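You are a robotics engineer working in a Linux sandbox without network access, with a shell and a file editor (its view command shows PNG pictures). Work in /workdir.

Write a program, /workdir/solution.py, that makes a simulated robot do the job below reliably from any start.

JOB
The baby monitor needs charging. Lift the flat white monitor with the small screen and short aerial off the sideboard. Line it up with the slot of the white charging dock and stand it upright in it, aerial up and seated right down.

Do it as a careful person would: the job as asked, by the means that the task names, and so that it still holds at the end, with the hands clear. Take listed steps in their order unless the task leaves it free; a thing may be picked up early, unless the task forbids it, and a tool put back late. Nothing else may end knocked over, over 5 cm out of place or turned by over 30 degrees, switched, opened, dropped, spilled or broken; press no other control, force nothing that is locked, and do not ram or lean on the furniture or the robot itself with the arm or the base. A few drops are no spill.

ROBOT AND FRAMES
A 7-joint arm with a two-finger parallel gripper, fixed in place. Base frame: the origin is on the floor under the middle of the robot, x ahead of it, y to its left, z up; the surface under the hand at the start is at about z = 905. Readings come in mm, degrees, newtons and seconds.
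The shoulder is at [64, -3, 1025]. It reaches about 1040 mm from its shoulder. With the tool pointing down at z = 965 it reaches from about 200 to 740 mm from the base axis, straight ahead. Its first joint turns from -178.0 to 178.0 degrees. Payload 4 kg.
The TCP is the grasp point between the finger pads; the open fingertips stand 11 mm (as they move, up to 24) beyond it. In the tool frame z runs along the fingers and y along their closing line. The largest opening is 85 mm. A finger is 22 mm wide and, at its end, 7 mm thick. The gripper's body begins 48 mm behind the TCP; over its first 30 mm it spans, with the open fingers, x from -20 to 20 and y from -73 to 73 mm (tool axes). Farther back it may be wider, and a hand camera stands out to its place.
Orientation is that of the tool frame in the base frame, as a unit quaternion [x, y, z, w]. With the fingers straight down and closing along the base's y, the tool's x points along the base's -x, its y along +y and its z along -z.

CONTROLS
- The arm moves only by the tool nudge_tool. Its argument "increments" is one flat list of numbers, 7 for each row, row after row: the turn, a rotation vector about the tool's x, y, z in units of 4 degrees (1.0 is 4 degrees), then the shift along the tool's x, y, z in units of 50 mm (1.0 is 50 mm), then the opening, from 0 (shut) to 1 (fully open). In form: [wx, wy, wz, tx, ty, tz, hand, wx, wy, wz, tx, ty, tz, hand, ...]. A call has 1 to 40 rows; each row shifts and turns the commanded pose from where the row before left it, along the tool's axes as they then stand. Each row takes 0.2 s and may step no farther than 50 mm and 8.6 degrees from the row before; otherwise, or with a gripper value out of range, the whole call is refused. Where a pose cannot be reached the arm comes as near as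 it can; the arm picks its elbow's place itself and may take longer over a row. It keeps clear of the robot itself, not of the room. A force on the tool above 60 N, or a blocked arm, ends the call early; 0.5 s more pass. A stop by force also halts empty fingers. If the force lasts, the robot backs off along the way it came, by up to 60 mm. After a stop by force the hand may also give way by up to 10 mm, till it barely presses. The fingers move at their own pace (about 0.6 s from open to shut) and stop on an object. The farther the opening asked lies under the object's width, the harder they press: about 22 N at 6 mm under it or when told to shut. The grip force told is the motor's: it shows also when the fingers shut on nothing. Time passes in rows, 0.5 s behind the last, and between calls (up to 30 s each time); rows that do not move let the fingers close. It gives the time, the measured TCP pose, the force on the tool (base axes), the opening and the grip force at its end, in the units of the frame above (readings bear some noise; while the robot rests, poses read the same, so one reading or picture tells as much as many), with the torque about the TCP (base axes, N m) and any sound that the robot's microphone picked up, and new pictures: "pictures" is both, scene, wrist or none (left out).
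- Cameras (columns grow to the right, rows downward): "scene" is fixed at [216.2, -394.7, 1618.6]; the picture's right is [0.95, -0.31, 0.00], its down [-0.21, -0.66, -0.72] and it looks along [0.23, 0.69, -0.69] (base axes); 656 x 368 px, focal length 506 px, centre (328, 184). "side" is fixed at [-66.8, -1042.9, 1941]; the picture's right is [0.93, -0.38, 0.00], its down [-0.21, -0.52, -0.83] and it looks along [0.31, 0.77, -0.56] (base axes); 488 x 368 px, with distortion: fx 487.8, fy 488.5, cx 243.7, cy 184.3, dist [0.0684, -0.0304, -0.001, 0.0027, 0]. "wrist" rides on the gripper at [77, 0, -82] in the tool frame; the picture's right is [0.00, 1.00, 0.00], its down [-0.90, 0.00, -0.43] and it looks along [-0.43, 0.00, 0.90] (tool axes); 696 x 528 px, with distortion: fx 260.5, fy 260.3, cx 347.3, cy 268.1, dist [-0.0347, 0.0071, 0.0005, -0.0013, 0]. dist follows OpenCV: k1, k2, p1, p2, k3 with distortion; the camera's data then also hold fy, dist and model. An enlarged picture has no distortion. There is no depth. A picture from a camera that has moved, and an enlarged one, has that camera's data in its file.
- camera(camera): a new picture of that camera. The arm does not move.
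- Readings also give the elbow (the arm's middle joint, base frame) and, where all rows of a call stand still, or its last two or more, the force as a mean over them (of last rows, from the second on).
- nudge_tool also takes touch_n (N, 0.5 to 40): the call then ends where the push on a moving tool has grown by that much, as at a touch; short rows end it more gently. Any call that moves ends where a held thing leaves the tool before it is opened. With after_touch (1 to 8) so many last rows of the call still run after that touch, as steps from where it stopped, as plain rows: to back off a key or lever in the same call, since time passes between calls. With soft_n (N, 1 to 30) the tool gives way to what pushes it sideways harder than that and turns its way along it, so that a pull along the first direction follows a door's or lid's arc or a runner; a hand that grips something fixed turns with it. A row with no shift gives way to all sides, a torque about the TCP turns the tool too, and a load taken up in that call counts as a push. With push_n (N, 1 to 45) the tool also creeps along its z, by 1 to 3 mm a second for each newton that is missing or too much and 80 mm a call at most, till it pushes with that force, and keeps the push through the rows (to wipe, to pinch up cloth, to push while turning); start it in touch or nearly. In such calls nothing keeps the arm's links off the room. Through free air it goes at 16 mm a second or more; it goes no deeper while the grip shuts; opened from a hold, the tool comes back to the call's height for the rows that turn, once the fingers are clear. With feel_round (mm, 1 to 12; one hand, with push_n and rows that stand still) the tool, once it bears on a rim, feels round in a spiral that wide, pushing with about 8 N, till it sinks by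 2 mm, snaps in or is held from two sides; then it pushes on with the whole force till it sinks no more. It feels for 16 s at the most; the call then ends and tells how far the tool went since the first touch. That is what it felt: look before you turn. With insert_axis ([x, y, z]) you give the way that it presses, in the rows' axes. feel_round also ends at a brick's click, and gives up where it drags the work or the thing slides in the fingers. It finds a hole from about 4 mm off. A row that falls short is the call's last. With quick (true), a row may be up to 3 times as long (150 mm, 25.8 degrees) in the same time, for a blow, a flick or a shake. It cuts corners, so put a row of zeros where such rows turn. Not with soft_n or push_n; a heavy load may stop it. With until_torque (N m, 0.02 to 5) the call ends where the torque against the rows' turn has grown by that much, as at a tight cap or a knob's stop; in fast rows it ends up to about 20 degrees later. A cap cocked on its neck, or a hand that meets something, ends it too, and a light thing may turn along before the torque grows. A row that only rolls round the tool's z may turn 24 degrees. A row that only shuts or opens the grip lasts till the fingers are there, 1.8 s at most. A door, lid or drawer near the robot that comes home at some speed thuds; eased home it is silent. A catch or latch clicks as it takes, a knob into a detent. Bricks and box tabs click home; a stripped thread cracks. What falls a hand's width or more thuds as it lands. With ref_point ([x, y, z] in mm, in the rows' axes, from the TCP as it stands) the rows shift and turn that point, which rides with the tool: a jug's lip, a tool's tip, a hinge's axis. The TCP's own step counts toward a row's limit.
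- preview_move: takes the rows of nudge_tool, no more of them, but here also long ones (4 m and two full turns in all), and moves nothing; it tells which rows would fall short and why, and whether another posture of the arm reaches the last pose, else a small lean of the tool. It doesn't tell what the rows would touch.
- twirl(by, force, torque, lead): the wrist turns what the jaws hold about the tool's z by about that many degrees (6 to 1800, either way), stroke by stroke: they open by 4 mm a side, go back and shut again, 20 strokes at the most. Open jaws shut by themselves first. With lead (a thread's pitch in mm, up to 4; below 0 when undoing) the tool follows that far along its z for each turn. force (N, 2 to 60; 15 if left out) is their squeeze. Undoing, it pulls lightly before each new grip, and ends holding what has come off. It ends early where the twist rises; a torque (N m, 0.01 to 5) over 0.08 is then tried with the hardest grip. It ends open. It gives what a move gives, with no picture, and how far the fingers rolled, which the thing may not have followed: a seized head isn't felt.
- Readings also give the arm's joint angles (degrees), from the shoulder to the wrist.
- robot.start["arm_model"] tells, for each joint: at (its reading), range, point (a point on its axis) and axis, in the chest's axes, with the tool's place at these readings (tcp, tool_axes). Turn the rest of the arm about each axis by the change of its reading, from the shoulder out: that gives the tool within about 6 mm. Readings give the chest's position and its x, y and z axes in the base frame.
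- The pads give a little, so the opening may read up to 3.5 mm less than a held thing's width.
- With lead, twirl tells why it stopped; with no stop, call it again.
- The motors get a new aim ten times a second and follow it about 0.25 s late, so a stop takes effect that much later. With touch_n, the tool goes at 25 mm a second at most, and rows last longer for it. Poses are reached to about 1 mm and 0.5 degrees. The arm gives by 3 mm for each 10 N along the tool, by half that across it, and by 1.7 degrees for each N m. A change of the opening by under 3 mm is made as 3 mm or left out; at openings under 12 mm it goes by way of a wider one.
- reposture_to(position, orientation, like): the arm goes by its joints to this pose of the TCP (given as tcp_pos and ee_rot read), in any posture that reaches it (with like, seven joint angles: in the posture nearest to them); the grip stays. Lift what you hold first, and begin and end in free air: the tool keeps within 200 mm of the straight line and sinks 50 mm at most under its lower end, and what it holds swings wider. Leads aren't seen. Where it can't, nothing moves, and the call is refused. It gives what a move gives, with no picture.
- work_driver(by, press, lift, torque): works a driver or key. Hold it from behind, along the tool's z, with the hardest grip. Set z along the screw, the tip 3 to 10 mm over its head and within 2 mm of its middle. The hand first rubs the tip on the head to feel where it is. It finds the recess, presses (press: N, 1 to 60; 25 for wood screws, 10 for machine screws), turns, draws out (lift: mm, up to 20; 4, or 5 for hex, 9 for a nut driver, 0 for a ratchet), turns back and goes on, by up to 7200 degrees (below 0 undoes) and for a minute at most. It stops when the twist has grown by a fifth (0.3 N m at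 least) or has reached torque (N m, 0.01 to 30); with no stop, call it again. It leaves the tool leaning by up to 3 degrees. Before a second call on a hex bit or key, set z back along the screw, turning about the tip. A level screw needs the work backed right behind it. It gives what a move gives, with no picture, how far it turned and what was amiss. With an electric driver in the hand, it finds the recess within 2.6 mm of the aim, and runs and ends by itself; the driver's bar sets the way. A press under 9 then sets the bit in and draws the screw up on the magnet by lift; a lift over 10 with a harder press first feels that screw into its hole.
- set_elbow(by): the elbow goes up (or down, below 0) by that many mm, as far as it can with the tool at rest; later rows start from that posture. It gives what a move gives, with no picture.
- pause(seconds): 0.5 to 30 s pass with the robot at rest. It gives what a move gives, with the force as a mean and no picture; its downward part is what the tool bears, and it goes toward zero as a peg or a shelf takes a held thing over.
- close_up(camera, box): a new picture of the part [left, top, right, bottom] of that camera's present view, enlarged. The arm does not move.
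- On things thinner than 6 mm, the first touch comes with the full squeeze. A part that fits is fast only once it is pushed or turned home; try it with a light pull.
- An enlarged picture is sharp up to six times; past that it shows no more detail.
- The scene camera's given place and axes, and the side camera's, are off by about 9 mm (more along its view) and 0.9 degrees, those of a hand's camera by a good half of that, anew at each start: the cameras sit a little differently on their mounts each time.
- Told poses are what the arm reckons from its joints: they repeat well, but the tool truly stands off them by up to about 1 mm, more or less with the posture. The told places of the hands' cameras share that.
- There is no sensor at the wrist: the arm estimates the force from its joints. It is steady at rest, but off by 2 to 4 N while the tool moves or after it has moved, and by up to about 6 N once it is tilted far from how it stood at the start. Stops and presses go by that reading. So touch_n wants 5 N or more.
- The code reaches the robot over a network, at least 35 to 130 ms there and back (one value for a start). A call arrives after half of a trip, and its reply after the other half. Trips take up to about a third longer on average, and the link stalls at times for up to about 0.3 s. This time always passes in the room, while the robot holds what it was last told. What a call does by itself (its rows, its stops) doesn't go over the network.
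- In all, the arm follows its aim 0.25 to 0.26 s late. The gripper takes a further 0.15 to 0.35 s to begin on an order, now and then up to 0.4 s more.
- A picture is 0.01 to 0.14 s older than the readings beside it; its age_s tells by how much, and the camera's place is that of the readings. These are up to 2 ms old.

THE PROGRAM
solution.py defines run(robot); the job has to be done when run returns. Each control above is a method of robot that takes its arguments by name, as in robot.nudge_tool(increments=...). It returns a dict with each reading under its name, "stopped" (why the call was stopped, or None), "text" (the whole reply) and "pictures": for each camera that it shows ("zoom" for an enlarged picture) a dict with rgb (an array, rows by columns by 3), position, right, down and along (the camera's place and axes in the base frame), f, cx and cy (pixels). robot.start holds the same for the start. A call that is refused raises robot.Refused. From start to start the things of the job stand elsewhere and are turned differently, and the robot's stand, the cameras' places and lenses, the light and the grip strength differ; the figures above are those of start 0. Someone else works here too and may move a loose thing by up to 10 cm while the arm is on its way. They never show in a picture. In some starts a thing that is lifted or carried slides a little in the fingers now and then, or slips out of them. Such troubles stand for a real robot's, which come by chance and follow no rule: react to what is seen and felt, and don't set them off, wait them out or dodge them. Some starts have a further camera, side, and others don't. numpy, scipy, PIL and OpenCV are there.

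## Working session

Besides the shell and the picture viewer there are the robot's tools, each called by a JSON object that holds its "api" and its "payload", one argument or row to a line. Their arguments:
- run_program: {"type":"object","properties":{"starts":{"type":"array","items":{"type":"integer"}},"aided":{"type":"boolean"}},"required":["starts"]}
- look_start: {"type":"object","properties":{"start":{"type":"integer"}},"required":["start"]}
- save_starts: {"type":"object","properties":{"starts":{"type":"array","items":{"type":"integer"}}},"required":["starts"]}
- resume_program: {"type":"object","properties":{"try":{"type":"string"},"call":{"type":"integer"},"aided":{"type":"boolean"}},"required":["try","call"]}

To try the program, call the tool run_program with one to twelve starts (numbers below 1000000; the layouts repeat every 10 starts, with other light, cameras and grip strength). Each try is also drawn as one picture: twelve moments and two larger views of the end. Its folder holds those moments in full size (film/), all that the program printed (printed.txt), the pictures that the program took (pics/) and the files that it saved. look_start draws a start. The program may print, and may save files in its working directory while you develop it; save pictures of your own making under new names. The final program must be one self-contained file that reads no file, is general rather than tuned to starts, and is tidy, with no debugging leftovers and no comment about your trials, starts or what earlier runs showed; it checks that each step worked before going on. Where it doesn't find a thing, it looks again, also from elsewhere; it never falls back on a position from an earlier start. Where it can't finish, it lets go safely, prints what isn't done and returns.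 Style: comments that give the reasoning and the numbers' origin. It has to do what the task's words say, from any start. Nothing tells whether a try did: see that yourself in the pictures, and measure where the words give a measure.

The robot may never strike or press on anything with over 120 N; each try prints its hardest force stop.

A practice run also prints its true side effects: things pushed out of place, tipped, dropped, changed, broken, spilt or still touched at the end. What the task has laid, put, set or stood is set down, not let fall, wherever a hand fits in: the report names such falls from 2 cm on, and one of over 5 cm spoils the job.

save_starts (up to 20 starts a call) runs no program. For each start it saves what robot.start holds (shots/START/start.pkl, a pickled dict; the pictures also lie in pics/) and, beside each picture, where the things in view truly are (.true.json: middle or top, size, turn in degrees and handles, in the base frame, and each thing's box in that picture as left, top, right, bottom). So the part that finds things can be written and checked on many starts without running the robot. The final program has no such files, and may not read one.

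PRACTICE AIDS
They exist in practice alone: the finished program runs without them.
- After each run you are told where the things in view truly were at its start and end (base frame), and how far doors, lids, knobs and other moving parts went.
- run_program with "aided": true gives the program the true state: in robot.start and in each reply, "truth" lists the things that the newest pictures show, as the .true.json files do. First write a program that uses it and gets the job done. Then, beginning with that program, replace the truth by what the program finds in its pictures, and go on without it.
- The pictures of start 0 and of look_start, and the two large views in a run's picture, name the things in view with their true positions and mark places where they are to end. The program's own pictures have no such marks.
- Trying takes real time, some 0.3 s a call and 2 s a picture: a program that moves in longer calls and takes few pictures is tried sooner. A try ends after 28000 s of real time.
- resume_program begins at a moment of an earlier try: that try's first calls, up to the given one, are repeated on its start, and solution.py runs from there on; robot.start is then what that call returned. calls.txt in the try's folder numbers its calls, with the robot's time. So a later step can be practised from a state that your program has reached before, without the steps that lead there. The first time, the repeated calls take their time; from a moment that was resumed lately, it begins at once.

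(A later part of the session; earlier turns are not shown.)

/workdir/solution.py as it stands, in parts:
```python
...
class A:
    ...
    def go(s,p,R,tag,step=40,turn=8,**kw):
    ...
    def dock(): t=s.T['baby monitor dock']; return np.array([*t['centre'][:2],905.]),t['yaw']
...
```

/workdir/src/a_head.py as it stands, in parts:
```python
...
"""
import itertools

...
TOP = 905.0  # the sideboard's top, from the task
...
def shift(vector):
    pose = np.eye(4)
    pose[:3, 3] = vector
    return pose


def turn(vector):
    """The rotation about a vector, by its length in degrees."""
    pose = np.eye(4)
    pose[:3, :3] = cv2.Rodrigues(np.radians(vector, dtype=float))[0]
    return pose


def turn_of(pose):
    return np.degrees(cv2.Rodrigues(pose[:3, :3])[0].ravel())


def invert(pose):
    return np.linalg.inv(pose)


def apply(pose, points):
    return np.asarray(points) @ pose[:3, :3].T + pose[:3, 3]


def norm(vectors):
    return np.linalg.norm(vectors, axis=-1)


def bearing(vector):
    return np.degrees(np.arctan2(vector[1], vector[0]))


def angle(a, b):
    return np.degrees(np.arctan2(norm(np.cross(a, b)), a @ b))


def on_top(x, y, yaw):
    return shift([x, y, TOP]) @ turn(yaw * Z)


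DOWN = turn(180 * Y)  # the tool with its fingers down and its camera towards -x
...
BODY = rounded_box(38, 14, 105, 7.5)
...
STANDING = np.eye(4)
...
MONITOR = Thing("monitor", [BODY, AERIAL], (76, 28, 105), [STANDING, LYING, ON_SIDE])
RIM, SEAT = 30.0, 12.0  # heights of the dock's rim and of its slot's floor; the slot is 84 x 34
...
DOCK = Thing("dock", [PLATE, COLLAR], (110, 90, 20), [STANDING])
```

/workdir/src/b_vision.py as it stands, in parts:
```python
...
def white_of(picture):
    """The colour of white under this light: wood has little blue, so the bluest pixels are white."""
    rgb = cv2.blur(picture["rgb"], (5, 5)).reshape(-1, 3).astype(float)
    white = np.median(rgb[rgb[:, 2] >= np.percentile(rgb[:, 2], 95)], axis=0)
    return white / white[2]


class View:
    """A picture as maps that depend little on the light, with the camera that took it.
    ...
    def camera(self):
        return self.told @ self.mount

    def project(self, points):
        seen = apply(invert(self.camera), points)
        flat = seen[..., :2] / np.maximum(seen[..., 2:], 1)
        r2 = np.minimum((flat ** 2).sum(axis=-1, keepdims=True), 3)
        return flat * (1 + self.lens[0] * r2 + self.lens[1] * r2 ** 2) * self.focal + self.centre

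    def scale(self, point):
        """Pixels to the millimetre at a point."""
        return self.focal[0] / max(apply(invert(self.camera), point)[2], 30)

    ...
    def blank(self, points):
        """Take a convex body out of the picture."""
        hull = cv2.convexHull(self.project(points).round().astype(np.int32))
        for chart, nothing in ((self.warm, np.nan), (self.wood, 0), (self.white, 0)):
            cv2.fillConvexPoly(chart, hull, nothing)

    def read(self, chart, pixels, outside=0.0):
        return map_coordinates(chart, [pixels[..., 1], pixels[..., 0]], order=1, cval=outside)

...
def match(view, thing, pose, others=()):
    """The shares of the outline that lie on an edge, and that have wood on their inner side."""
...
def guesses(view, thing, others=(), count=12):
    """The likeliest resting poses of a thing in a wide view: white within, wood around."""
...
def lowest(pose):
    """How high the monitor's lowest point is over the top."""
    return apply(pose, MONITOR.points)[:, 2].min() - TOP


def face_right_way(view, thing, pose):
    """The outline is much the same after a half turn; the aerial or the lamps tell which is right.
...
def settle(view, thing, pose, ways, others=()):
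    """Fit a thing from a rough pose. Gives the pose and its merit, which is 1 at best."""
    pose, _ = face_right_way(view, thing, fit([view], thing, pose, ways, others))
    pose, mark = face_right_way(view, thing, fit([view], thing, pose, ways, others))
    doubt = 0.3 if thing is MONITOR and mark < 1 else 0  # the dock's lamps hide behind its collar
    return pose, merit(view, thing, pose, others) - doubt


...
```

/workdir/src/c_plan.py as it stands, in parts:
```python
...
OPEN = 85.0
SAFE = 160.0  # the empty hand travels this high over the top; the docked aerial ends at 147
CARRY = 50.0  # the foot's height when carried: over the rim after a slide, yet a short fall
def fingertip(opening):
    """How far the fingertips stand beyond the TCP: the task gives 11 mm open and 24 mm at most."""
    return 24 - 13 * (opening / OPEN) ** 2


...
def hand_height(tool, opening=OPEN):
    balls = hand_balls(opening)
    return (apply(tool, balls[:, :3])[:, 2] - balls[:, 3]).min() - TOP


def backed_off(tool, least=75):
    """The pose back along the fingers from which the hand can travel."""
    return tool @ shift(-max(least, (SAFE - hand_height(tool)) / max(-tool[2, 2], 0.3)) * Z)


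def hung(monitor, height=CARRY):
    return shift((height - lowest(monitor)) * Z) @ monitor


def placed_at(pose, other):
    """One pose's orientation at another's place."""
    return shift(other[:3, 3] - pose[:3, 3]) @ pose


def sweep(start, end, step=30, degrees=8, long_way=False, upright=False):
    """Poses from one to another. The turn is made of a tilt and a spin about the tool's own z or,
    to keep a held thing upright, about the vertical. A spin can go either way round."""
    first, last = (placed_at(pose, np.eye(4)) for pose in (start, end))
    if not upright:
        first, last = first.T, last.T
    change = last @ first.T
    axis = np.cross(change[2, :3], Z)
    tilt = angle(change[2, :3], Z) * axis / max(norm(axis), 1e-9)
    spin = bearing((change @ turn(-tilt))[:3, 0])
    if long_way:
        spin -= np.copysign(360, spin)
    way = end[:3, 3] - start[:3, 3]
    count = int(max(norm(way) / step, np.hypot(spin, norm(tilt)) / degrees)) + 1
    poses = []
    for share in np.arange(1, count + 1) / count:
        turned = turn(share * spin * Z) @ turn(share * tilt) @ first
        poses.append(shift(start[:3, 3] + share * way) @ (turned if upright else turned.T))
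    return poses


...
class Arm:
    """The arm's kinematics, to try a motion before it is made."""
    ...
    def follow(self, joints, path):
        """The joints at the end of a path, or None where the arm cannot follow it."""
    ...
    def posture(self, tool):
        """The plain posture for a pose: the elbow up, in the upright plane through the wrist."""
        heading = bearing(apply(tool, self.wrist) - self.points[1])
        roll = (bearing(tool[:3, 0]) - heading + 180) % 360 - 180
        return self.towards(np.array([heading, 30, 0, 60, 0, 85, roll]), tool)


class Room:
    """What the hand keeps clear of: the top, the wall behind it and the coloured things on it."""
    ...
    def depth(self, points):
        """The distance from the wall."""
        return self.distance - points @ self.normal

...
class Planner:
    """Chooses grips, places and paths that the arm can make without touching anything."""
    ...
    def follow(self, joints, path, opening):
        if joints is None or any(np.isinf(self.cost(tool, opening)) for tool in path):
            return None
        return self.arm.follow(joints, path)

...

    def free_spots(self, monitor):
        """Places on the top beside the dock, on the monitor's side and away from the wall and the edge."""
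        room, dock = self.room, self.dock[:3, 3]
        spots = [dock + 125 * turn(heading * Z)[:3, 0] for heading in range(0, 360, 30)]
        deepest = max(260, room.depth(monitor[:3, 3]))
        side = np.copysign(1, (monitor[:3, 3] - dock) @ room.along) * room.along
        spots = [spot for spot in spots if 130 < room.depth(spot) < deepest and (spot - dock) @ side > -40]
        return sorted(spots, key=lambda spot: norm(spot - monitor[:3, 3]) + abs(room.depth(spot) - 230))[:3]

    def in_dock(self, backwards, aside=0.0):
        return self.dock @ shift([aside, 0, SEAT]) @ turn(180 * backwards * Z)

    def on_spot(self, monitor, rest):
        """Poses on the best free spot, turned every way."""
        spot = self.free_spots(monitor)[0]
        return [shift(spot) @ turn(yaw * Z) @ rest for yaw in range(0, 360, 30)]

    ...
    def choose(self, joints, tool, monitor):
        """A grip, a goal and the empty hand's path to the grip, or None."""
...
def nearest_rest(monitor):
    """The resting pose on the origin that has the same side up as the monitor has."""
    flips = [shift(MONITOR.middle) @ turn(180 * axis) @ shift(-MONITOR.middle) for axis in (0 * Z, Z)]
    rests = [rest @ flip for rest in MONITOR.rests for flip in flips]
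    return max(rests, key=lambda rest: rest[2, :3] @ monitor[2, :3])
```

```bash
cd /workdir; python3 - <<'E'
s=open('src/c_plan.py').read()
s=s.replace('''    def free_spots(self''','''    def viewpoint(self, joints, tool, target, monitor, earlier, leans=(0, 15, 30)):
        """A path to where the hand camera sees a point from near by, and not as in earlier views."""
        options = []
        for lean, way, heading in itertools.product(leans, (0, -60, 60), range(0, 360, 30)):
            tilt = turn(-lean * turn((bearing(target) + way) * Z)[:3, 1])
            pose = backed_off(shift(target) @ tilt @ turn(heading * Z) @ DOWN @ shift([-20, 0, -130]), 0)
            cost = self.cost(pose, OPEN) + norm(turn_of(invert(tool) @ pose)) / 10 + lean / 2
            cost += sum(2 * max(0, 90 - angle(pose[:3, 0], view.camera[:3, 1] * -1)) for view in earlier)
            # White on white shows no outline: the monitor should have neither dock nor wall behind it.
            eye, body = apply(pose, [77, 0, -82]), apply(monitor, BODY)
            behind = eye + (body - eye) * (eye[2] - TOP) / (eye[2] - body[:, 2:])
            on_dock = (np.abs(apply(invert(self.dock), behind)[:, :2]) < [65, 55]).all(axis=1)
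            cost += 200 * np.mean(on_dock | (self.room.depth(behind) < 10))
            if np.isfinite(cost) and (lean or not way):
                options.append((cost, pose))
        paths = []
        for cost, pose in sorted(options, key=lambda option: option[0]):
            path, _ = self.travel(joints, tool, pose)
            if path:
                paths.append((cost + len(path), path))
            if len(paths) == 8:
                break
        return min(paths, key=lambda option: option[0])[1] if paths else None

    def free_spots(self''')
s=s.replace("angle(pose[:3, 0], view.camera[:3, 1] * -1)","angle(pose[:3, 1], view.camera[:3, 0])")
s=s.replace("def sweep(start, end, step=30, degrees=8,","def sweep(start, end, step=35, degrees=7,")
s+='''

def rested(monitor):
    """The monitor's pose laid exactly on the top, if it is that within the error of a fit."""
    rest = nearest_rest(monitor)
    if angle(rest[2, :3], monitor[2, :3]) > 5 or abs(lowest(monitor)) > 5:
        return monitor
    flat = monitor @ invert(rest)
    return on_top(*flat[:2, 3], bearing(flat[:3, 0])) @ rest


def distance(thing, pose, other):
    """How far any point of a thing lies apart in two poses."""
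    return norm(apply(pose, thing.points) - apply(other, thing.points)).max()
'''
open('src/c_plan.py','w').write(s)
E
cat > src/d_job.py <<'E'


# ---------------------------------------------------------------------------------------- the job

class Trouble(Exception):
    """A step did not work out. The job goes on from a new look."""


class Slipped(Trouble):
    """The monitor has left the fingers."""


class Stuck(Exception):
    """The job cannot be finished."""


class Job:
    def __init__(self, robot):
        self.robot, self.reading = robot, robot.start
        self.arm, self.planner = Arm(robot.start), None
        self.white, self.mount = None, np.eye(4)
        self.places = {}  # the last known pose of each thing
        self.opening = OPEN  # as asked of the fingers
        self.grip = None  # the grip, as last measured, while the monitor is held
        self.aside = 0.0  # how far from the slot's middle the cord makes the monitor go in

    # Moving

    @property
    def tool(self):
        pose = shift(self.reading["tcp_pos"])
        pose[:3, :3] = Rotation.from_quat(self.reading["ee_rot"]).as_matrix()
        return pose

    @property
    def joints(self):
        return np.array(self.reading["joint angles"], float)

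    def send(self, changes, **options):
        rows = [np.r_[turn_of(change) / 4, change[:3, 3] / 50, self.opening / OPEN] for change in changes]
        self.reading = self.robot.nudge_tool(increments=np.ravel(rows).tolist(), **options)
        if self.grip:
            self.places[MONITOR] = self.tool @ invert(self.grip.pose)
            lost = "left the tool" in (self.reading["stopped"] or "")
            if lost or self.reading["grip_width"] < self.grip.width - 6:
                self.grip = None
                raise Slipped("The monitor slipped out of the fingers.")
        return self.reading["stopped"] is None

    def move(self, path, step=40, degrees=7.9, **options):
        """Follow a path in rows of at most that step and turn. Tells whether nothing stopped it."""
        poses = [self.tool]
        for goal in path:
            poses += sweep(poses[-1], goal, step, degrees)
        del poses[0]
        while poses:
            poses = [self.tool] + sweep(self.tool, poses[0], step, degrees) + poses[1:]
            if not self.send([invert(a) @ b for a, b in zip(poses, poses[1:41])], **options):
                return False
            poses = poses[41:]
        return True

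    def travel(self, path):
        self.opening = OPEN
        if not self.move(path):
            raise Trouble("Something was in the hand's way.")

    def set_fingers(self, opening):
        self.opening = opening
        self.send([np.eye(4)] * 2)

    def withdraw(self):
        """Draw the empty hand back along its fingers, to the height at which it travels."""
        width = self.reading["grip_width"]
        if 3 < width < self.opening - 3 or self.opening < 3 < width:  # the fingers are on something
            self.set_fingers(min(width + 25, OPEN))
        if hand_height(self.tool) < SAFE - 5:
            self.move([backed_off(self.tool, 0)], step=15)

    def go_up_to(self, pose):
        """Take a plain posture high over the top. The way there is made in free air."""
        self.withdraw()
        place = self.tool[:3, 3]
        inner = np.r_[place[:2] * min(1, 450 / norm(place[:2])), max(place[2], TOP + 280)]
        self.opening = OPEN
        self.move([placed_at(self.tool, shift(inner))])
        self.reading = self.robot.reposture_to(
            position=pose[:3, 3].tolist(), orientation=Rotation.from_matrix(pose[:3, :3]).as_quat().tolist(),
            like=self.arm.posture(pose).tolist())

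    # Looking

    def view_of(self, picture):
        view = View(picture, self.white, self.mount)
        width = self.reading["grip_width"]
        for side in (-1, 1):  # the pads' grey sides would pass for white
            pad = itertools.product((-12, 12), (side * width / 2, side * (width / 2 + 14)),
                                    (fingertip(width) - 42, fingertip(width) + 1))
            view.blank(apply(self.tool, list(pad)))
        return view

    def look(self):
        picture = self.robot.camera(camera="wrist")["pictures"]["wrist"]
        if self.white is None:
            self.white = white_of(picture)
        return self.view_of(picture)

    def enlarge(self, view, thing, pose):
        """An enlarged picture of a thing in the present wide view."""
        pixels = view.project(apply(pose, thing.points))
        margin = 25 * view.scale(apply(pose, thing.middle))
        box = np.clip([pixels.min(axis=0) - margin, pixels.max(axis=0) + margin], 0, view.size)
        if (box[1] - box[0]).min() < 20:
            return view
        reply = self.robot.close_up(camera="wrist", box=box.astype(int).ravel().tolist())
        return self.view_of(reply["pictures"]["zoom"])

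    def besides(self, thing):
        return [(other, pose) for other, pose in self.places.items() if other is not thing]

    def search(self, view, thing):
        """Look for a thing all over a wide view. Gives an enlarged view of it, or None."""
        others = self.besides(thing)
        level = FREE[[0, 1, 2, 5]]  # the height is left free for the error of the camera's place
        found = [settle(view, thing, pose, level, others) for pose in guesses(view, thing, others)]
        found.sort(key=lambda option: -option[1])
        ways = FREE if thing is MONITOR and self.planner else level  # after a fall it may lean on something
        seeds = [pose for pose, _ in found[:8]] + ([self.places[thing]] if thing in self.places else [])
        found = sorted((settle(view, thing, pose, ways, others) for pose in seeds), key=lambda option: -option[1])
        best = None
        for pose, worth in found[:3]:
            if worth < 0.3 or (best and (best[1] > 0.8 or distance(thing, pose, best[0]) < 15)):
                continue
            close = self.enlarge(view, thing, pose)
            pose, worth = settle(close, thing, pose, ways, others)
            if worth > (best[1] if best else 0.5):
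                best = pose, worth, close
        if best is None:
            return None
        self.places[thing] = best[0]
        if self.planner:
            self.places[thing] = rested(best[0]) if thing is MONITOR else fit([best[2]], DOCK, best[0] @ shift(
                (TOP - best[0][2, 3]) * Z), ON_TOP, others)
            self.planner.dock = self.places[DOCK]
        return best[2]

    def overviews(self, heading):
        """Go to one high place after another and give the wide view from each.

        The hand leans outward to take in the wall, and is turned by 40 degrees to keep its last
        joint from the end of its range.
        """
        side = -np.copysign(40, self.joints[6])
        for sideways, yaw in ((0, side), (0, -side), (-45, -side), (45, -side), (90, -side), (-90, -side)):
            pose = turn((heading + sideways) * Z) @ shift([450, 0, TOP + 320]) @ turn(-18 * Y)
            try:
                self.go_up_to(pose @ turn(yaw * Z) @ DOWN)
            except self.robot.Refused:
                continue
            yield self.look()

    def rough_heading(self):
        """The direction of the things, as the fixed camera shows them; else where it is aimed."""
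        picture = self.robot.start["pictures"]["scene"]
        view = View(picture, white_of(picture), np.eye(4))
        places = []
        for thing in (MONITOR, DOCK):
            found = [settle(view, thing, pose, FREE[[0, 1, 2, 5]]) for pose in guesses(view, thing)]
            pose, worth = max(found, key=lambda option: option[1], default=(None, 0))
            if worth > 0.75:
                places.append(pose[:3, 3])
        eye, aim = view.camera[:3, 3], view.camera[:3, 2]
        return bearing(np.mean(places, axis=0) if places else eye + aim * (TOP - eye[2]) / aim[2])

    def view_closely(self, thing, earlier=(), **options):
        target = apply(self.places[thing], thing.middle)
        path = self.planner.viewpoint(self.joints, self.tool, target, self.places[MONITOR], earlier, **options)
        if path is None:
            return next(self.overviews(bearing(target)), None) or self.look()
        self.travel(path)
        return self.look()

    def locate(self, thing):
        """Find a thing anew: from near its last place, from two other sides, then from high up."""
        earlier = []
        for _ in range(3):
            earlier.append(self.view_closely(thing, earlier))
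            close = self.search(earlier[-1], thing)
            if close:
                return close
        for view in self.overviews(bearing(self.places[thing][:3, 3])):
            close = self.search(view, thing)
            if close:
                return close
        raise Stuck(f"the {thing.name} is not to be seen on the sideboard")

    def track(self, thing, least=0.35):
        """Measure a thing again where it should be, and raise Trouble if it is not there."""
        view, others, before = self.look(), self.besides(thing), self.places[thing]
        fits = [fit([view], thing, before, ON_TOP, others, reaches) for reaches in (NARROW, WIDE)]
        worths = [merit(view, thing, pose, others) for pose in fits]
        wide = worths[1] > worths[0] + 0.1
        if worths[wide] < least or distance(thing, fits[wide], before) > 15:
            raise Trouble(f"The {thing.name} is no longer where it was.")
        self.places[thing] = fits[wide]
        self.planner.dock = self.places[DOCK]

    # The steps

    def survey(self):
        """Find the monitor, the dock and the wall."""
        wide = None
        for view in self.overviews(self.rough_heading()):
            if MONITOR not in self.places:
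                self.search(view, MONITOR)
            if DOCK not in self.places and self.search(view, DOCK):
                wide = view
            if len(self.places) == 2:
                break
        else:
            raise Stuck("the monitor and its dock were not both found")
        self.planner = Planner(self.arm, Room(wide, self.places[DOCK], self.places[MONITOR]), self.places[DOCK])
        return wide

    def calibrate(self, wide):
        """Fit the camera's mount and the dock together, in views from several sides."""
        views = []
        for _ in range(6):
            view = self.view_closely(DOCK, views)
            others = self.besides(DOCK)
            close = self.enlarge(view, DOCK, self.places[DOCK])
            pose, worth = settle(close, DOCK, self.places[DOCK], FREE[[0, 1, 2, 5]], others)
            if worth < 0.5:  # it has been moved, so the views so far are of no use
                views = [self.locate(DOCK)]
                continue
            views.append(close)
            pose = on_top(*pose[:2, 3], bearing(pose[:3, 0]))
            if len(views) >= 2:
                pose = fit(views, DOCK, pose, ON_TOP, others, calibrate=True)
                if min(merit(view, DOCK, pose, others) for view in views) > 0.5:
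                    break
                views = views[-1:]
            self.places[DOCK] = pose
        else:
            raise Stuck("the dock could not be measured")
        self.mount = wide.mount = views[0].mount
        self.places[DOCK] = max((face_right_way(view, DOCK, pose) for view in views), key=lambda found: found[1])[0]
        # The first view is now better understood.
        monitor = self.places[MONITOR]
        monitor = rested(shift(-lowest(monitor) * Z) @ monitor)
        self.places[MONITOR] = fit([wide], MONITOR, monitor, ON_TOP, self.besides(MONITOR))
        self.planner = Planner(self.arm, Room(wide, self.places[DOCK], self.places[MONITOR]), self.places[DOCK])
        return views

    def clear_slot(self, views):
        """If the dock's own cord lies across the slot, ease it to the slot's nearer end."""
        for _ in range(2):
            cord = cord_in_slot(views, self.places[DOCK])
            if cord is None:
                return
            self.aside = -np.copysign(2.5, cord)
            if abs(cord) > 35.5:  # from there the monitor's rounded corner wedges it aside
                return
            print("The cord lies across the slot; moving it aside.")
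            self.squeeze_cord(cord)
            views = [self.locate(DOCK)]

    def squeeze_cord(self, cord):
        """One finger goes into the slot behind the cord, the other outside the slot's end wall.

        Closing them draws the cord to that wall with no net push on the loose dock.
        """
        def pose(opening, outer, attitude):
            tips = [np.copysign(outer - opening / 2, cord), 0, SEAT + 6]
            return self.places[DOCK] @ shift(tips) @ attitude @ shift(-fingertip(opening) * Z)

        wide = 67 - abs(cord)  # 5 mm outside the wall, and 8 mm behind the cord's side
        attitudes = [turn(lean * X) @ turn(yaw * Z) @ DOWN for lean in (0, -15, 15, -25, 25) for yaw in (-90, 90)]
        attitudes.sort(key=lambda attitude: self.planner.cost(backed_off(pose(wide, 56, attitude)), OPEN)
                       + 2 * angle(attitude[:3, 2], -Z))
        for attitude in attitudes:
            down = pose(wide, 56, attitude)
            path, after = self.planner.travel(self.joints, self.tool, backed_off(down))
            if self.planner.follow(after, [shift(25 * Z) @ down], wide) is not None:
                break
        else:
            return
        self.travel(path)
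        self.opening = wide
        self.move([pose(wide, 56, attitude) @ shift(-40 * Z)], step=20)
        self.track(DOCK)
        if self.move([pose(wide, 56, attitude)], step=5, touch_n=6):
            for opening in np.r_[np.arange(wide - 8, 14, -8), 12]:
                self.move([pose(opening, 50.5, attitude)], step=3)
                self.set_fingers(opening if opening > 12 else 0)
            self.set_fingers(24)
        self.withdraw()

    def pick(self, grip):
        """Close in on the monitor, looking again before each stage, and take it."""
        self.track(MONITOR)
        self.move([self.places[MONITOR] @ grip.pose @ shift(-62 * Z)], step=20)  # the tips still short of it
        self.track(MONITOR)
        self.move([self.places[MONITOR] @ grip.pose @ shift(-55 * Z)])
        self.move([self.places[MONITOR] @ grip.pose], step=5, touch_n=8)
        self.track(MONITOR, least=0.2)
        if norm((self.places[MONITOR] @ grip.pose - self.tool)[:3, 3]) > 4:
            grip.cost += 60
            raise Trouble("The fingers did not get round the monitor.")
        self.set_fingers(0)
        if abs(self.reading["grip_width"] - grip.width + 1) > 4:
            grip.cost += 30
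            raise Trouble("The fingers did not close on the monitor as planned.")
        self.grip = copy.copy(grip)

    def check_hold(self):
        """Measure how the monitor sits in the fingers: it can slide and swing between the pads."""
        view, tool, before, others = self.look(), self.tool, self.places[MONITOR], self.besides(MONITOR)
        x, y, z = tool[:3, :3].T
        ways = np.array([np.r_[10 * x, 0 * y], np.r_[10 * z, 0 * y], np.r_[0 * y, 10 * y]])
        best = merit(view, MONITOR, before, others) + 0.02, before
        for slide, swing in itertools.product((0, 10, 20, 30), (0, -12, 12, -30, 30, -55, 55)):
            seed = shift(tool[:3, 3]) @ turn(swing * y) @ shift(-tool[:3, 3] - slide * Z) @ before
            pose = fit([view], MONITOR, seed, ways, others, WIDE[1:])
            worth = merit(view, MONITOR, pose, others) - min(distance(MONITOR, pose, before) / 100, 0.06)
            if worth > best[0]:
                best = worth, pose
        if best[0] < 0.1:
            raise Trouble("The monitor cannot be made out in the fingers.")
        self.places[MONITOR], self.grip.pose = best[1], invert(best[1]) @ tool
        return distance(MONITOR, best[1], before)

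    def move_held(self, path, **options):
        """Take the monitor along a path, at a walk: 60 mm and 20 degrees a second."""
        options = {"step": 12, "degrees": 4, **options}
        return self.move([pose @ self.grip.pose for pose in path], **options)

    def carry(self, path, goal):
        """Follow a path piece by piece, and look at the monitor in the fingers after each piece."""
        while path:
            piece, path = path[:10], path[10:]
            if not self.move_held(piece):
                raise Trouble("Something was in the monitor's way.")
            if self.check_hold() > 5:
                print("The monitor has slid in the fingers; allowing for it.")
                path = self.plan_carry(goal)

    def plan_carry(self, goal):
        # With the TCP beyond the monitor's body, less than half of the pads is on it.
        if (np.abs(self.grip.pose[:3, 3] - MONITOR.middle) > [38, 14, 52]).any():
            raise Trouble("The hold on the monitor has become too slight.")
        monitor = self.places[MONITOR]
        path = self.planner.carry(self.joints, monitor, self.grip, goal)
        if path is None:
            raise Trouble("As it is now held, the monitor cannot be brought to its place.")
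        return [hung(monitor)] + path

    def press_down(self, monitor, height, force):
        """Lower the monitor until it is felt to bear. Gives the height of its foot then."""
        self.move_held([hung(monitor, height - 10)], step=3, touch_n=force)
        return lowest(self.places[MONITOR])

    def insert(self, backwards):
        """From the free spot: over the slot, line up, and down until it stands on the slot's floor."""
        stage = self.places[MONITOR]
        for aside in self.aside + np.array([0, 0, -2, 2]):
            self.move_held([hung(stage), hung(self.planner.in_dock(backwards))])
            self.track(DOCK, least=0.25)
            goal = self.planner.in_dock(backwards, np.clip(aside, -4, 4))
            self.move_held([hung(goal, RIM + 8)], step=4, touch_n=8)
            # A second push adds to the first, to pass a corner that catches on the rim or the cord.
            if self.press_down(goal, SEAT, 8) < SEAT + 4 or self.press_down(goal, SEAT, 14) < SEAT + 4:
                return
            print("The monitor did not go right down; lifting it to try again.")
            raised = shift((CARRY - SEAT) * Z) @ self.places[MONITOR]
            self.move_held([raised, placed_at(raised, shift(np.r_[stage[:2, 3], raised[2, 3]]))])
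            self.check_hold()
            self.plan_carry(goal)
        raise Trouble("The monitor does not go into the slot.")

    def let_go(self):
        opening, self.grip = self.grip.opening, None
        self.set_fingers(opening)
        self.move([backed_off(self.tool)], step=15)

    def put_down(self):
        """Set the monitor on the top, standing if the hold allows it, and let go."""
        monitor = self.places[MONITOR]
        for rest in (STANDING, nearest_rest(monitor)):
            goals = sorted(self.planner.on_spot(monitor, rest),
                           key=lambda goal: norm(turn_of(invert(monitor) @ goal)))
            paths = (self.planner.carry(self.joints, monitor, self.grip, goal) for goal in goals)
            path = next(filter(None, paths), None)
            if path:
                self.move_held([hung(monitor)] + path)
                break
        self.press_down(self.places[MONITOR], -10, 6)
        self.let_go()

    def transfer(self):
        """Bring the monitor into the dock or, if one grip cannot do that, one stage nearer."""
        choice = self.planner.choose(self.joints, self.tool, self.places[MONITOR])
        if choice is None:  # the arm's posture may be the reason
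            for _ in itertools.islice(self.overviews(bearing(self.places[MONITOR][:3, 3])), 2):
                choice = self.planner.choose(self.joints, self.tool, self.places[MONITOR])
                if choice:
                    break
            else:
                raise Stuck("there is no way to take the monitor where it is")
        grip, goal, path = choice
        self.travel(path)
        self.pick(grip)
        self.carry([hung(self.places[MONITOR])], goal)
        self.carry(self.plan_carry(goal), goal)
        if goal[2, 3] > TOP + SEAT / 2 and goal[2, 2] > 0.9:
            self.insert(backwards=goal[:3, 0] @ self.places[DOCK][:3, 0] < 0)
        elif self.press_down(goal, 0, 6) > 5:
            raise Trouble("The monitor met something on the way down.")
        self.let_go()

    def seated(self):
        """Whether the monitor stands in the slot: it has 4 and 3 mm of play, and a fit errs by 2."""
        inside = invert(self.places[DOCK]) @ self.places[MONITOR]
        off = np.abs(inside[:3, 3] - SEAT * Z)
        return (off < [8, 6, 4]).all() and angle(inside[:3, 2], Z) < 8

    def work(self):
        views = self.calibrate(self.survey())
        for _ in range(12):
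            try:
                if views is None:
                    self.withdraw()
                    self.locate(MONITOR)
                    try:
                        self.track(DOCK)
                    except Trouble:
                        self.locate(DOCK)
                    if self.seated():
                        return
                else:
                    first, views = views, None
                    self.clear_slot(first)
                self.transfer()
            except Trouble as trouble:
                print(trouble)
                if self.grip:
                    with contextlib.suppress(Slipped):
                        self.put_down()
        raise Stuck("it would not go in after many tries")


def run(robot):
    job = Job(robot)
    try:
        job.work()
        print("The monitor stands in its dock, seated right down.")
    except (Stuck, Trouble, robot.Refused) as reason:
        with contextlib.suppress(Trouble, robot.Refused):
            if job.grip:
                job.put_down()
        with contextlib.suppress(robot.Refused):
            job.withdraw()
        print(f"The monitor is not in its dock: {reason}")
E
sed -i 's/^import itertools$/import contextlib\nimport copy\nimport itertools/' src/a_head.py
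cat > src/z_dev.py <<'E'


# ---- development wrapper
import pickle, time, traceback, builtins
np.set_printoptions(precision=1, suppress=True, linewidth=200)
_out = open('out.txt', 'w'); _log = []; _T = {}
def dbg(*a): builtins.print(*a, file=_out, flush=True)
def print(*a): builtins.print(*a); dbg('PRINT', *a)
def _pose(P):
    return f"{P[:3,3]-[0,0,TOP]} yaw {bearing(P[:3,0]):.1f} tilt {angle(P[:3,2],Z):.1f}"
class _Rec:
    def __init__(s, robot): s._r = robot; s.start = robot.start; s.Refused = robot.Refused; _log.append(dict(robot.start, tag='start')); s.n = 0
    def __getattr__(s, name):
        f = getattr(s._r, name)
        def call(**kw):
            r = f(**kw); s.n += 1
            tag = '/'.join(fr.name for fr in traceback.extract_stack()[:-1] if fr.name in vars(Job) and fr.name not in ('work', 'send', 'move', 'look', 'transfer'))
            _log.append(dict(r, tag=tag, mount=_job[0].mount, white=_job[0].white, places={k.name: v for k, v in _job[0].places.items()}))
            for t in r.get('truth', []):
                if t['name'] == 'baby monitor': _T['m'] = f"TRUE m {t['centre']} yaw {t['yaw']} tilt {t['tilt']} foot {t['foot_top_z'][0]-905}"
                if t['name'] == 'baby monitor dock' and 'centre' in t: _T['d'] = f"d {t['centre']} {t['yaw']}"
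            if name in ('nudge_tool', 'reposture_to'):
                far = [k for k in r if k.startswith('out of reach')]
                dbg(f"{s.n:3d} {tag[-34:]:34s} t={r['time_s']} n={len(kw.get('increments', []))//7} p={np.array(r['tcp_pos'])-[0,0,TOP]} F={r['wrist_force']} w={r['grip_width']} q={np.round(r['joint angles']).astype(int)}", (r['stopped'] or '')[:60], 'FAR' if far else '', r.get('sound', ''))
            else: dbg(f"{s.n:3d} {tag[-34:]:34s} {name}", *((_T.get('m', ''), _T.get('d', '')) if 'truth' in r else ()))
            return r
        return call
_job = []
def _trace(name):
    f = getattr(Job, name)
    def g(self, *a, **k):
        if not _job: _job.append(self)
        r = f(self, *a, **k)
        th = a[0] if a and isinstance(a[0], Thing) else a[1] if len(a) > 1 and isinstance(a[1], Thing) else DOCK if name == 'calibrate' else MONITOR
        if name == 'check_hold': dbg('      hold', self.grip.pose[:3, 3], self.grip.pose[:3, 2], f'moved {r:.1f} merit {_m[0]}')
        elif name == 'pick': dbg('      grip', a[0].width, a[0].pose[:3, 3], a[0].pose[:3, 2], a[0].pose[:3, 0])
        elif name == 'press_down': dbg(f'      foot {r:.1f}')
        elif name == 'seated': dbg('      seated', r, _pose(invert(self.places[DOCK]) @ self.places[MONITOR] @ shift(TOP * Z * 0) + shift(TOP * Z) - np.eye(4)))
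        elif name != '__init__' and th in self.places: dbg('     ', name, th.name, _pose(self.places[th]), 'NONE' if name == 'search' and r is None else '', _m[0], *((self.mount[:3, 3], turn_of(self.mount)) if name == 'calibrate' else ()))
        return r
    setattr(Job, name, g)
for _n in ('__init__', 'search', 'track', 'calibrate', 'check_hold', 'pick', 'press_down', 'seated'): _trace(_n)
_m = ['']; _merit = merit; _best = [0]
def merit(view, *a, **k):
    r = _merit(view, *a, **k)
    if _best[0] is not view: _best[:] = [view, -9]
    _best[1] = max(_best[1], r); _m[0] = f'{_best[1]:.2f}'
    return r
_cord = cord_in_slot
def cord_in_slot(*a): r = _cord(*a); dbg('      cord', r); return r
_run = run
def run(robot):
    try: _run(_Rec(robot))
    finally: pickle.dump(_log, open('log.pkl', 'wb'))
E
cat > build.sh <<'E'
#!/bin/bash
# build.sh [dev]
cd /workdir; cat src/[a-e]_*.py > solution.py; [ "$1" = dev ] && cat src/z_dev.py $2 >> solution.py; python3 -m py_compile solution.py; wc -l solution.py
E
chmod +x build.sh; ./build.sh dev
```

```text
1248 solution.py
```

{"api": "run_program", "payload": {
  "starts": [2],
  "aided": true
}}

```text
start 2: the program crashed; ended at 23 s after 13 calls; force stops 0; side effects: none; picture: runs/011_start2/film.png
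truly, at the start (base frame, mm): baby monitor middle [532.0, -10.0, 972.0], turned 12.0 degrees; baby monitor dock top [605.0, 138.0, 917.0], turned 56.0 degrees; baby monitor dock middle [605.0, 138.0, 920.0], turned 56.0 degrees
truly, at the end (base frame, mm): baby monitor middle [532.0, -10.0, 972.0], turned 12.0 degrees; baby monitor dock top [605.0, 138.0, 917.0], turned 56.0 degrees; baby monitor dock middle [605.0, 138.0, 920.0], turned 56.0 degrees; monitor dock cord middle [662.0, 213.0, 932.0]; monitor dock plug middle [742.0, 219.0, 1045.0], turned -45.0 degrees; monitor dock socket switch middle [780.0, 195.0, 1065.0], turned to 20.0 degrees (shut 0.0, open 20.0); sideboard drawer middle [760.0, -160.0, 751.0], slid to 0.0 (shut 0.0, open 260.0)
truly, parts that move: monitor dock socket switch turns from 0 (shut) to 20 (open) degrees: 20 at the start, 20 to 20 on the way, 20 at the end; sideboard drawer slides from 0 (shut) to 260 (open) mm: 0 at the start, 0 to 0 on the way, 0 at the end
Traceback (most recent call last):
  File "solution.py", line 1247, in run
    try: _run(_Rec(robot))
         ~~~~^^^^^^^^^^^^^
  File "solution.py", line 1186, in run
    job.work()
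    ~~~~~~~~^^
  File "solution.py", line 1174, in work
    self.transfer()
    ~~~~~~~~~~~~~^^
  File "solution.py", line 1143, in transfer
    self.pick(grip)
    ~~~~~~~~~^^^^^^
  File "solution.py", line 1227, in g
    r = f(self, *a, **k)
  File "solution.py", line 1032, in pick
    self.track(MONITOR)
    ~~~~~~~~~~^^^^^^^^^
  File "solution.py", line 1227, in g
    r = f(self, *a, **k)
  File "solution.py", line 934, in track
    if worths[wide] < least or distance(thing, fits[wide], before) > 15:
       ~~~~~~^^^^^^
TypeError: list indices must be integers or slices, not numpy.bool
```

```bash
cd /workdir; wc -l src/*; sed -i 's/wide = worths\[1\] > worths\[0\] + 0.1/wide = int(worths[1] > worths[0] + 0.1)/' src/d_job.py; grep -n "wide = int" src/d_job.py; ./build.sh dev; cat runs/011_start2/out.txt
```

```text
  114 src/a_head.py
  253 src/b_vision.py
  364 src/c_plan.py
  463 src/d_job.py
   54 src/z_dev.py
 1248 total
202:        wide = int(worths[1] > worths[0] + 0.1)
1248 solution.py
  1 survey/overviews/go_up_to          t=3.0 n=2 p=[258.6 274.4 279.7] F=[-0.9, 0.3, -1.1] w=85.0 q=[ 53   4  -1  77   0  99 126]   
  2 survey/overviews/go_up_to          t=5.8 n=0 p=[447.6  49.  320.4] F=[-1.4, 0.8, -1.8] w=85.0 q=[  9  -2   2  78   0  86 139]   
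  3 survey/overviews                   camera TRUE m [532.0, -10.0, 972.0] yaw 12.0 tilt 0 foot 0.0 d [605.0, 138.0, 920.0] 56.0
  4 survey/search/enlarge              close_up TRUE m [532.0, -10.0, 972.0] yaw 12.0 tilt 0 foot 0.0 d [605.0, 138.0, 920.0] 56.0
      search monitor [536.2  -3.5   1. ] yaw 12.2 tilt 0.0  1.00
  5 survey/search/enlarge              close_up TRUE m [532.0, -10.0, 972.0] yaw 12.0 tilt 0 foot 0.0 d [605.0, 138.0, 920.0] 56.0
      search dock [610.3 145.6  -1.3] yaw 56.3 tilt 0.0  0.99
  6 calibrate/view_closely/travel      t=10.9 n=8 p=[626.7 136.1 171.5] F=[-1.6, 0.3, 0.9] w=85.0 q=[ 13  40   0  42   0  98 136]   
  7 calibrate/view_closely             camera TRUE m [532.0, -10.0, 972.0] yaw 12.0 tilt 0 foot 0.0 d [605.0, 138.0, 920.0] 56.0
  8 calibrate/enlarge                  close_up TRUE m [532.0, -10.0, 972.0] yaw 12.0 tilt 0 foot 0.0 d [605.0, 138.0, 920.0] 56.0
  9 calibrate/view_closely/travel      t=14.8 n=13 p=[598.3 126.5 171.3] F=[-0.7, 2.5, 0.0] w=85.0 q=[20 35 16 54 -9 93 52]   
 10 calibrate/view_closely             camera TRUE m [532.0, -10.0, 972.0] yaw 12.0 tilt 0 foot 0.0 d [605.0, 138.0, 920.0] 56.0
 11 calibrate/enlarge                  close_up TRUE m [532.0, -10.0, 972.0] yaw 12.0 tilt 0 foot 0.0 d [605.0, 138.0, 920.0] 56.0
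      calibrate dock [605.5 138.5   0. ] yaw 56.3 tilt 0.0  0.99 [-4.1 -0.9 -0.8] [-0.3 -0.4 -0.1]
      cord None
 12 travel                             t=22.7 n=33 p=[531.6 -11.3 171.6] F=[-0.6, 1.3, -0.1] w=85.0 q=[  37   33   71   75  -31   93 -138]   
 13 pick/track                         camera TRUE m [532.0, -10.0, 972.0] yaw 12.0 tilt 0 foot 0.0 d [605.0, 138.0, 920.0] 56.0
```

{"api": "run_program", "payload": {
  "starts": [2],
  "aided": true
}}

```text
start 2: the program ran to its end; ended at 64 s after 49 calls; force stops 0; side effects: none; picture: runs/012_start2/film.png
truly, at the start (base frame, mm): baby monitor middle [532.0, -10.0, 972.0], turned 12.0 degrees; baby monitor dock top [605.0, 138.0, 917.0], turned 56.0 degrees; baby monitor dock middle [605.0, 138.0, 920.0], turned 56.0 degrees
truly, at the end (base frame, mm): baby monitor middle [605.0, 137.0, 984.0], turned 56.0 degrees; baby monitor dock top [605.0, 138.0, 917.0], turned 56.0 degrees; monitor dock plug middle [742.0, 219.0, 1045.0], turned -45.0 degrees; monitor dock cord middle [662.0, 213.0, 932.0]; baby monitor dock middle [605.0, 138.0, 920.0], turned 56.0 degrees; monitor dock socket switch middle [780.0, 195.0, 1065.0], turned to 20.0 degrees (shut 0.0, open 20.0)
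truly, parts that move: monitor dock socket switch turns from 0 (shut) to 20 (open) degrees: 20 at the start, 20 to 20 on the way, 20 at the end; sideboard drawer slides from 0 (shut) to 260 (open) mm: 0 at the start, 0 to 0 on the way, 0 at the end
The monitor has slid in the fingers; allowing for it.
The hold on the monitor has become too slight.
The monitor stands in its dock, seated right down.
```

```bash
cd /workdir; tail -n +17 runs/012_start2/out.txt | cut -c1-210
```

```text
 13 pick/track                         camera TRUE m [532.0, -10.0, 972.0] yaw 12.0 tilt 0 foot 0.0 d [605.0, 138.0, 920.0] 56.0
      track monitor [532.1  -9.7   0. ] yaw 12.4 tilt 0.0  1.00
 14 pick                               t=23.6 n=2 p=[529.4 -10.6 139.3] F=[0.2, 0.9, 0.2] w=85.0 q=[  38   34   70   80  -32   88 -138]   
 15 pick/track                         camera TRUE m [532.0, -10.0, 972.0] yaw 12.0 tilt 0 foot 0.0 d [605.0, 138.0, 920.0] 56.0
      track monitor [532.   -9.4   0. ] yaw 12.2 tilt 0.0  1.00
 16 pick                               t=24.4 n=1 p=[528.3  -9.7 131.5] F=[0.4, 1.1, 0.6] w=85.0 q=[  38   34   70   81  -32   86 -138]   
 17 pick                               t=27.2 n=11 p=[529.5 -10.   76.9] F=[0.8, 0.5, 1.2] w=85.0 q=[  38   37   69   88  -35   79 -134]   
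 18 pick/track                         camera TRUE m [532.0, -10.0, 972.0] yaw 12.0 tilt 0 foot 0.0 d [605.0, 138.0, 920.0] 56.0
      track monitor [532.   -9.8   0. ] yaw 12.3 tilt 0.0  0.89
 19 pick/set_fingers                   t=29.1 n=2 p=[529.4  -9.9  76.9] F=[1.1, 0.6, 1.2] w=28.0 q=[  38   37   69   88  -35   79 -134]   
      grip 28 [-3.  0. 77.] [ 0.  0. -1.] [-1.  0. -0.]
 20 carry/move_held                    t=30.7 n=5 p=[529.4 -10.1 128. ] F=[-1.2, -0.1, -0.2] w=28.0 q=[  38   34   70   82  -32   86 -137]   
 21 carry/check_hold                   camera TRUE m [524.0, -12.0, 973.0] yaw 12.0 tilt 0 foot 0.0 d [605.0, 138.0, 920.0] 56.0
      hold [  3.6  -0.  128. ] [ 0.  0. -1.] moved 51.9 merit 0.77
PRINT The monitor has slid in the fingers; allowing for it.
PRINT The hold on the monitor has become too slight.
 22 put_down/move_held                 t=31.5 n=9 p=[529.2  -9.9 129.9] F=[-1.0, -0.4, 0.0] w=0.0 q=[  38   34   70   81  -32   86 -138] stopped in row 1: the held thing left the tool; the commande  
 23 withdraw                           t=32.6 n=3 p=[528.9 -10.2 172.3] F=[-0.9, 1.2, 0.4] w=0.0 q=[  38   33   71   75  -30   93 -140]   
 24 locate/view_closely/travel         t=33.7 n=2 p=[545.3 -10.  183.9] F=[0.3, 0.7, 0.1] w=85.0 q=[  35   36   72   70  -34   97 -151]   
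 25 locate/view_closely                camera TRUE m [524.0, -12.0, 972.0] yaw 12.0 tilt 0 foot 0.0 d [605.0, 138.0, 920.0] 56.0
 26 locate/search/enlarge              close_up TRUE m [524.0, -12.0, 972.0] yaw 12.0 tilt 0 foot 0.0 d [605.0, 138.0, 920.0] 56.0
      search monitor [524.7 -12.    0. ] yaw 12.2 tilt 0.0  1.00
 27 track                              camera TRUE m [524.0, -12.0, 972.0] yaw 12.0 tilt 0 foot 0.0 d [605.0, 138.0, 920.0] 56.0
      track dock [604.7 139.5   0. ] yaw 56.4 tilt 0.0  0.76
      seated False [-170.5  -17.1    0. ] yaw -44.3 tilt 0.0
 28 travel                             t=36.5 n=2 p=[521.5 -13.3 172. ] F=[0.3, 0.0, 0.3] w=85.0 q=[  38   31   71   77  -30   91 -139]   
 29 pick/track                         camera TRUE m [524.0, -12.0, 972.0] yaw 12.0 tilt 0 foot 0.0 d [605.0, 138.0, 920.0] 56.0
      track monitor [524.6 -11.6   0. ] yaw 12.5 tilt 0.0  1.00
 30 pick                               t=37.6 n=2 p=[521.9 -11.7 138.5] F=[-1.2, 0.3, 2.4] w=85.0 q=[  39   33   70   82  -30   86 -138]   
 31 pick/track                         camera TRUE m [524.0, -12.0, 972.0] yaw 12.0 tilt 0 foot 0.0 d [605.0, 138.0, 920.0] 56.0
      track monitor [524.1 -11.9   0. ] yaw 12.3 tilt 0.0  1.00
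 32 pick                               t=38.5 n=1 p=[520.9 -12.7 133. ] F=[-0.4, 0.1, 2.3] w=85.0 q=[  39   33   70   83  -31   86 -138]   
 33 pick                               t=41.4 n=12 p=[520.9 -12.9  75.9] F=[-0.3, 0.7, 0.9] w=85.0 q=[  39   36   68   90  -34   78 -134]   
 34 pick/track                         camera TRUE m [524.0, -12.0, 972.0] yaw 12.0 tilt 0 foot 0.0 d [605.0, 138.0, 920.0] 56.0
      track monitor [524.  -11.9   0. ] yaw 12.3 tilt 0.0  0.86
 35 pick/set_fingers                   t=43.3 n=2 p=[520.8 -13.   76.1] F=[-0.4, 0.4, 0.9] w=28.0 q=[  39   36   69   90  -34   78 -134]   
      grip 28 [-3.  0. 77.] [ 0.  0. -1.] [-1.  0. -0.]
 36 carry/move_held                    t=44.9 n=5 p=[520.3 -13.1 127.5] F=[-1.1, 1.5, -1.3] w=28.0 q=[  39   33   70   84  -31   84 -137]   
 37 carry/check_hold                   camera TRUE m [523.0, -13.0, 1024.0] yaw 12.0 tilt 1 foot 51.0 d [605.0, 138.0, 920.0] 56.0
      hold [-3.7  0.  76.2] [-0. -0. -1.] moved 1.3 merit 0.54
 38 carry/move_held                    t=48.8 n=15 p=[603.1  11.6 125.7] F=[0.3, 0.3, -1.8] w=28.0 q=[  27   40   54   65  -31   90 -104]   
 39 carry/check_hold                   camera TRUE m [605.0, 14.0, 1023.0] yaw 56.0 tilt 0 foot 50.0 d [605.0, 138.0, 920.0] 56.0
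      hold [-3.7  0.  76.2] [-0. -0. -1.] moved 0.0 merit 0.48
 40 insert/move_held                   t=52.2 n=12 p=[602.  136.6 127.1] F=[-0.3, 1.4, -0.6] w=28.0 q=[  38   42   54   60  -32   92 -117]   
 41 insert/track                       camera TRUE m [604.0, 139.0, 1020.0] yaw 57.0 tilt 1 foot 47.0 d [605.0, 138.0, 920.0] 56.0
      track dock [605.2 138.1   0. ] yaw 56.2 tilt 0.0  0.90
 42 insert/move_held                   t=53.7 n=4 p=[604.1 134.4 113.9] F=[0.7, 0.7, -1.0] w=28.0 q=[  38   42   54   62  -33   90 -116]   
 43 insert/press_down/move_held        t=56.5 n=12 p=[603.2 134.7  92. ] F=[0.8, 1.1, 0.3] w=28.0 q=[  38   43   53   65  -33   86 -115] stopped in row 11: the force on the tool changed by as much   
      foot 15.6
 44 let_go/set_fingers                 t=58.0 n=2 p=[603.3 134.6  91.9] F=[1.2, 0.2, -0.8] w=58.1 q=[  38   43   53   65  -33   87 -116]   
 45 let_go                             t=59.8 n=6 p=[602.8 134.7 172.3] F=[0.0, 0.2, -0.3] w=58.1 q=[  35   41   53   52  -32  100 -119]   
 46 locate/view_closely/travel         t=61.8 n=6 p=[574.5 200.7 193.5] F=[-0.6, -3.2, -0.4] w=85.0 q=[  72   42   75   68  -16   80 -158]   
 47 locate/view_closely                camera TRUE m [605.0, 137.0, 984.0] yaw 56.0 tilt 0 foot 12.0 d [605.0, 138.0, 920.0] 56.0
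 48 locate/search/enlarge              close_up TRUE m [605.0, 137.0, 984.0] yaw 56.0 tilt 0 foot 12.0 d [605.0, 138.0, 920.0] 56.0
      search monitor [604.8 137.3  12. ] yaw 56.6 tilt 0.3  1.00
 49 track                              camera TRUE m [605.0, 137.0, 984.0] yaw 56.0 tilt 0 foot 12.0 d [605.0, 138.0, 920.0] 56.0
      track dock [605.4 137.8   0. ] yaw 56.3 tilt 0.0  0.90
      seated True [-0.7  0.2 12. ] yaw 0.2 tilt 0.3
PRINT The monitor stands in its dock, seated right down.
```

```bash
cd /workdir; python3 - <<'E'
s=open('src/d_job.py').read()
s=s.replace('''            # A second push adds to the first, to pass a corner that catches on the rim or the cord.
            if self.press_down(goal, SEAT, 8) < SEAT + 4 or self.press_down(goal, SEAT, 14) < SEAT + 4:
                return
''','''            # A second push adds to the first, to pass a corner that catches on the rim or the cord.
            # If that ends well within the collar, the monitor has only slid a little and is down.
            if self.press_down(goal, SEAT, 8) < SEAT + 3 or self.press_down(goal, SEAT, 14) < SEAT + 8:
                return
''')
open('src/d_job.py','w').write(s)
E
./build.sh dev
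cat > dev/brief.py <<'E'
import sys,glob,re
for d in sorted(glob.glob(f'/workdir/runs/{sys.argv[1]}*')):
    print('==',d.split('/')[-1])
    try: L=open(d+'/out.txt').read().split('\n')
    except Exception as e: print(e); continue
    true=''
    for l in L:
        m=re.search(r'TRUE (.*)',l)
        if m: true=m.group(1).replace('.0','')
        if re.match(r'\s+(grip|foot|cord|seated)',l) or l.startswith('PRINT'): print(l[:150])
        elif re.match(r'\s+hold',l):
            mv=float(re.search(r'moved (\S+)',l).group(1)); me=float(l.split()[-1])
            if mv>3 or me<.35: print(l,'|',true[:60])
        elif re.match(r'\s+(track|search|calibrate)',l):
            me=float(re.findall(r' (-?\d\.\d\d)',l)[-1])
            if me<.6 or 'NONE' in l: print(l,'|',true)
        elif ('stopped' in l and 'press_down' not in l) or 'FAR' in l: print(re.sub(r' +',' ',l)[:190])
E
```

```text
1249 solution.py
```

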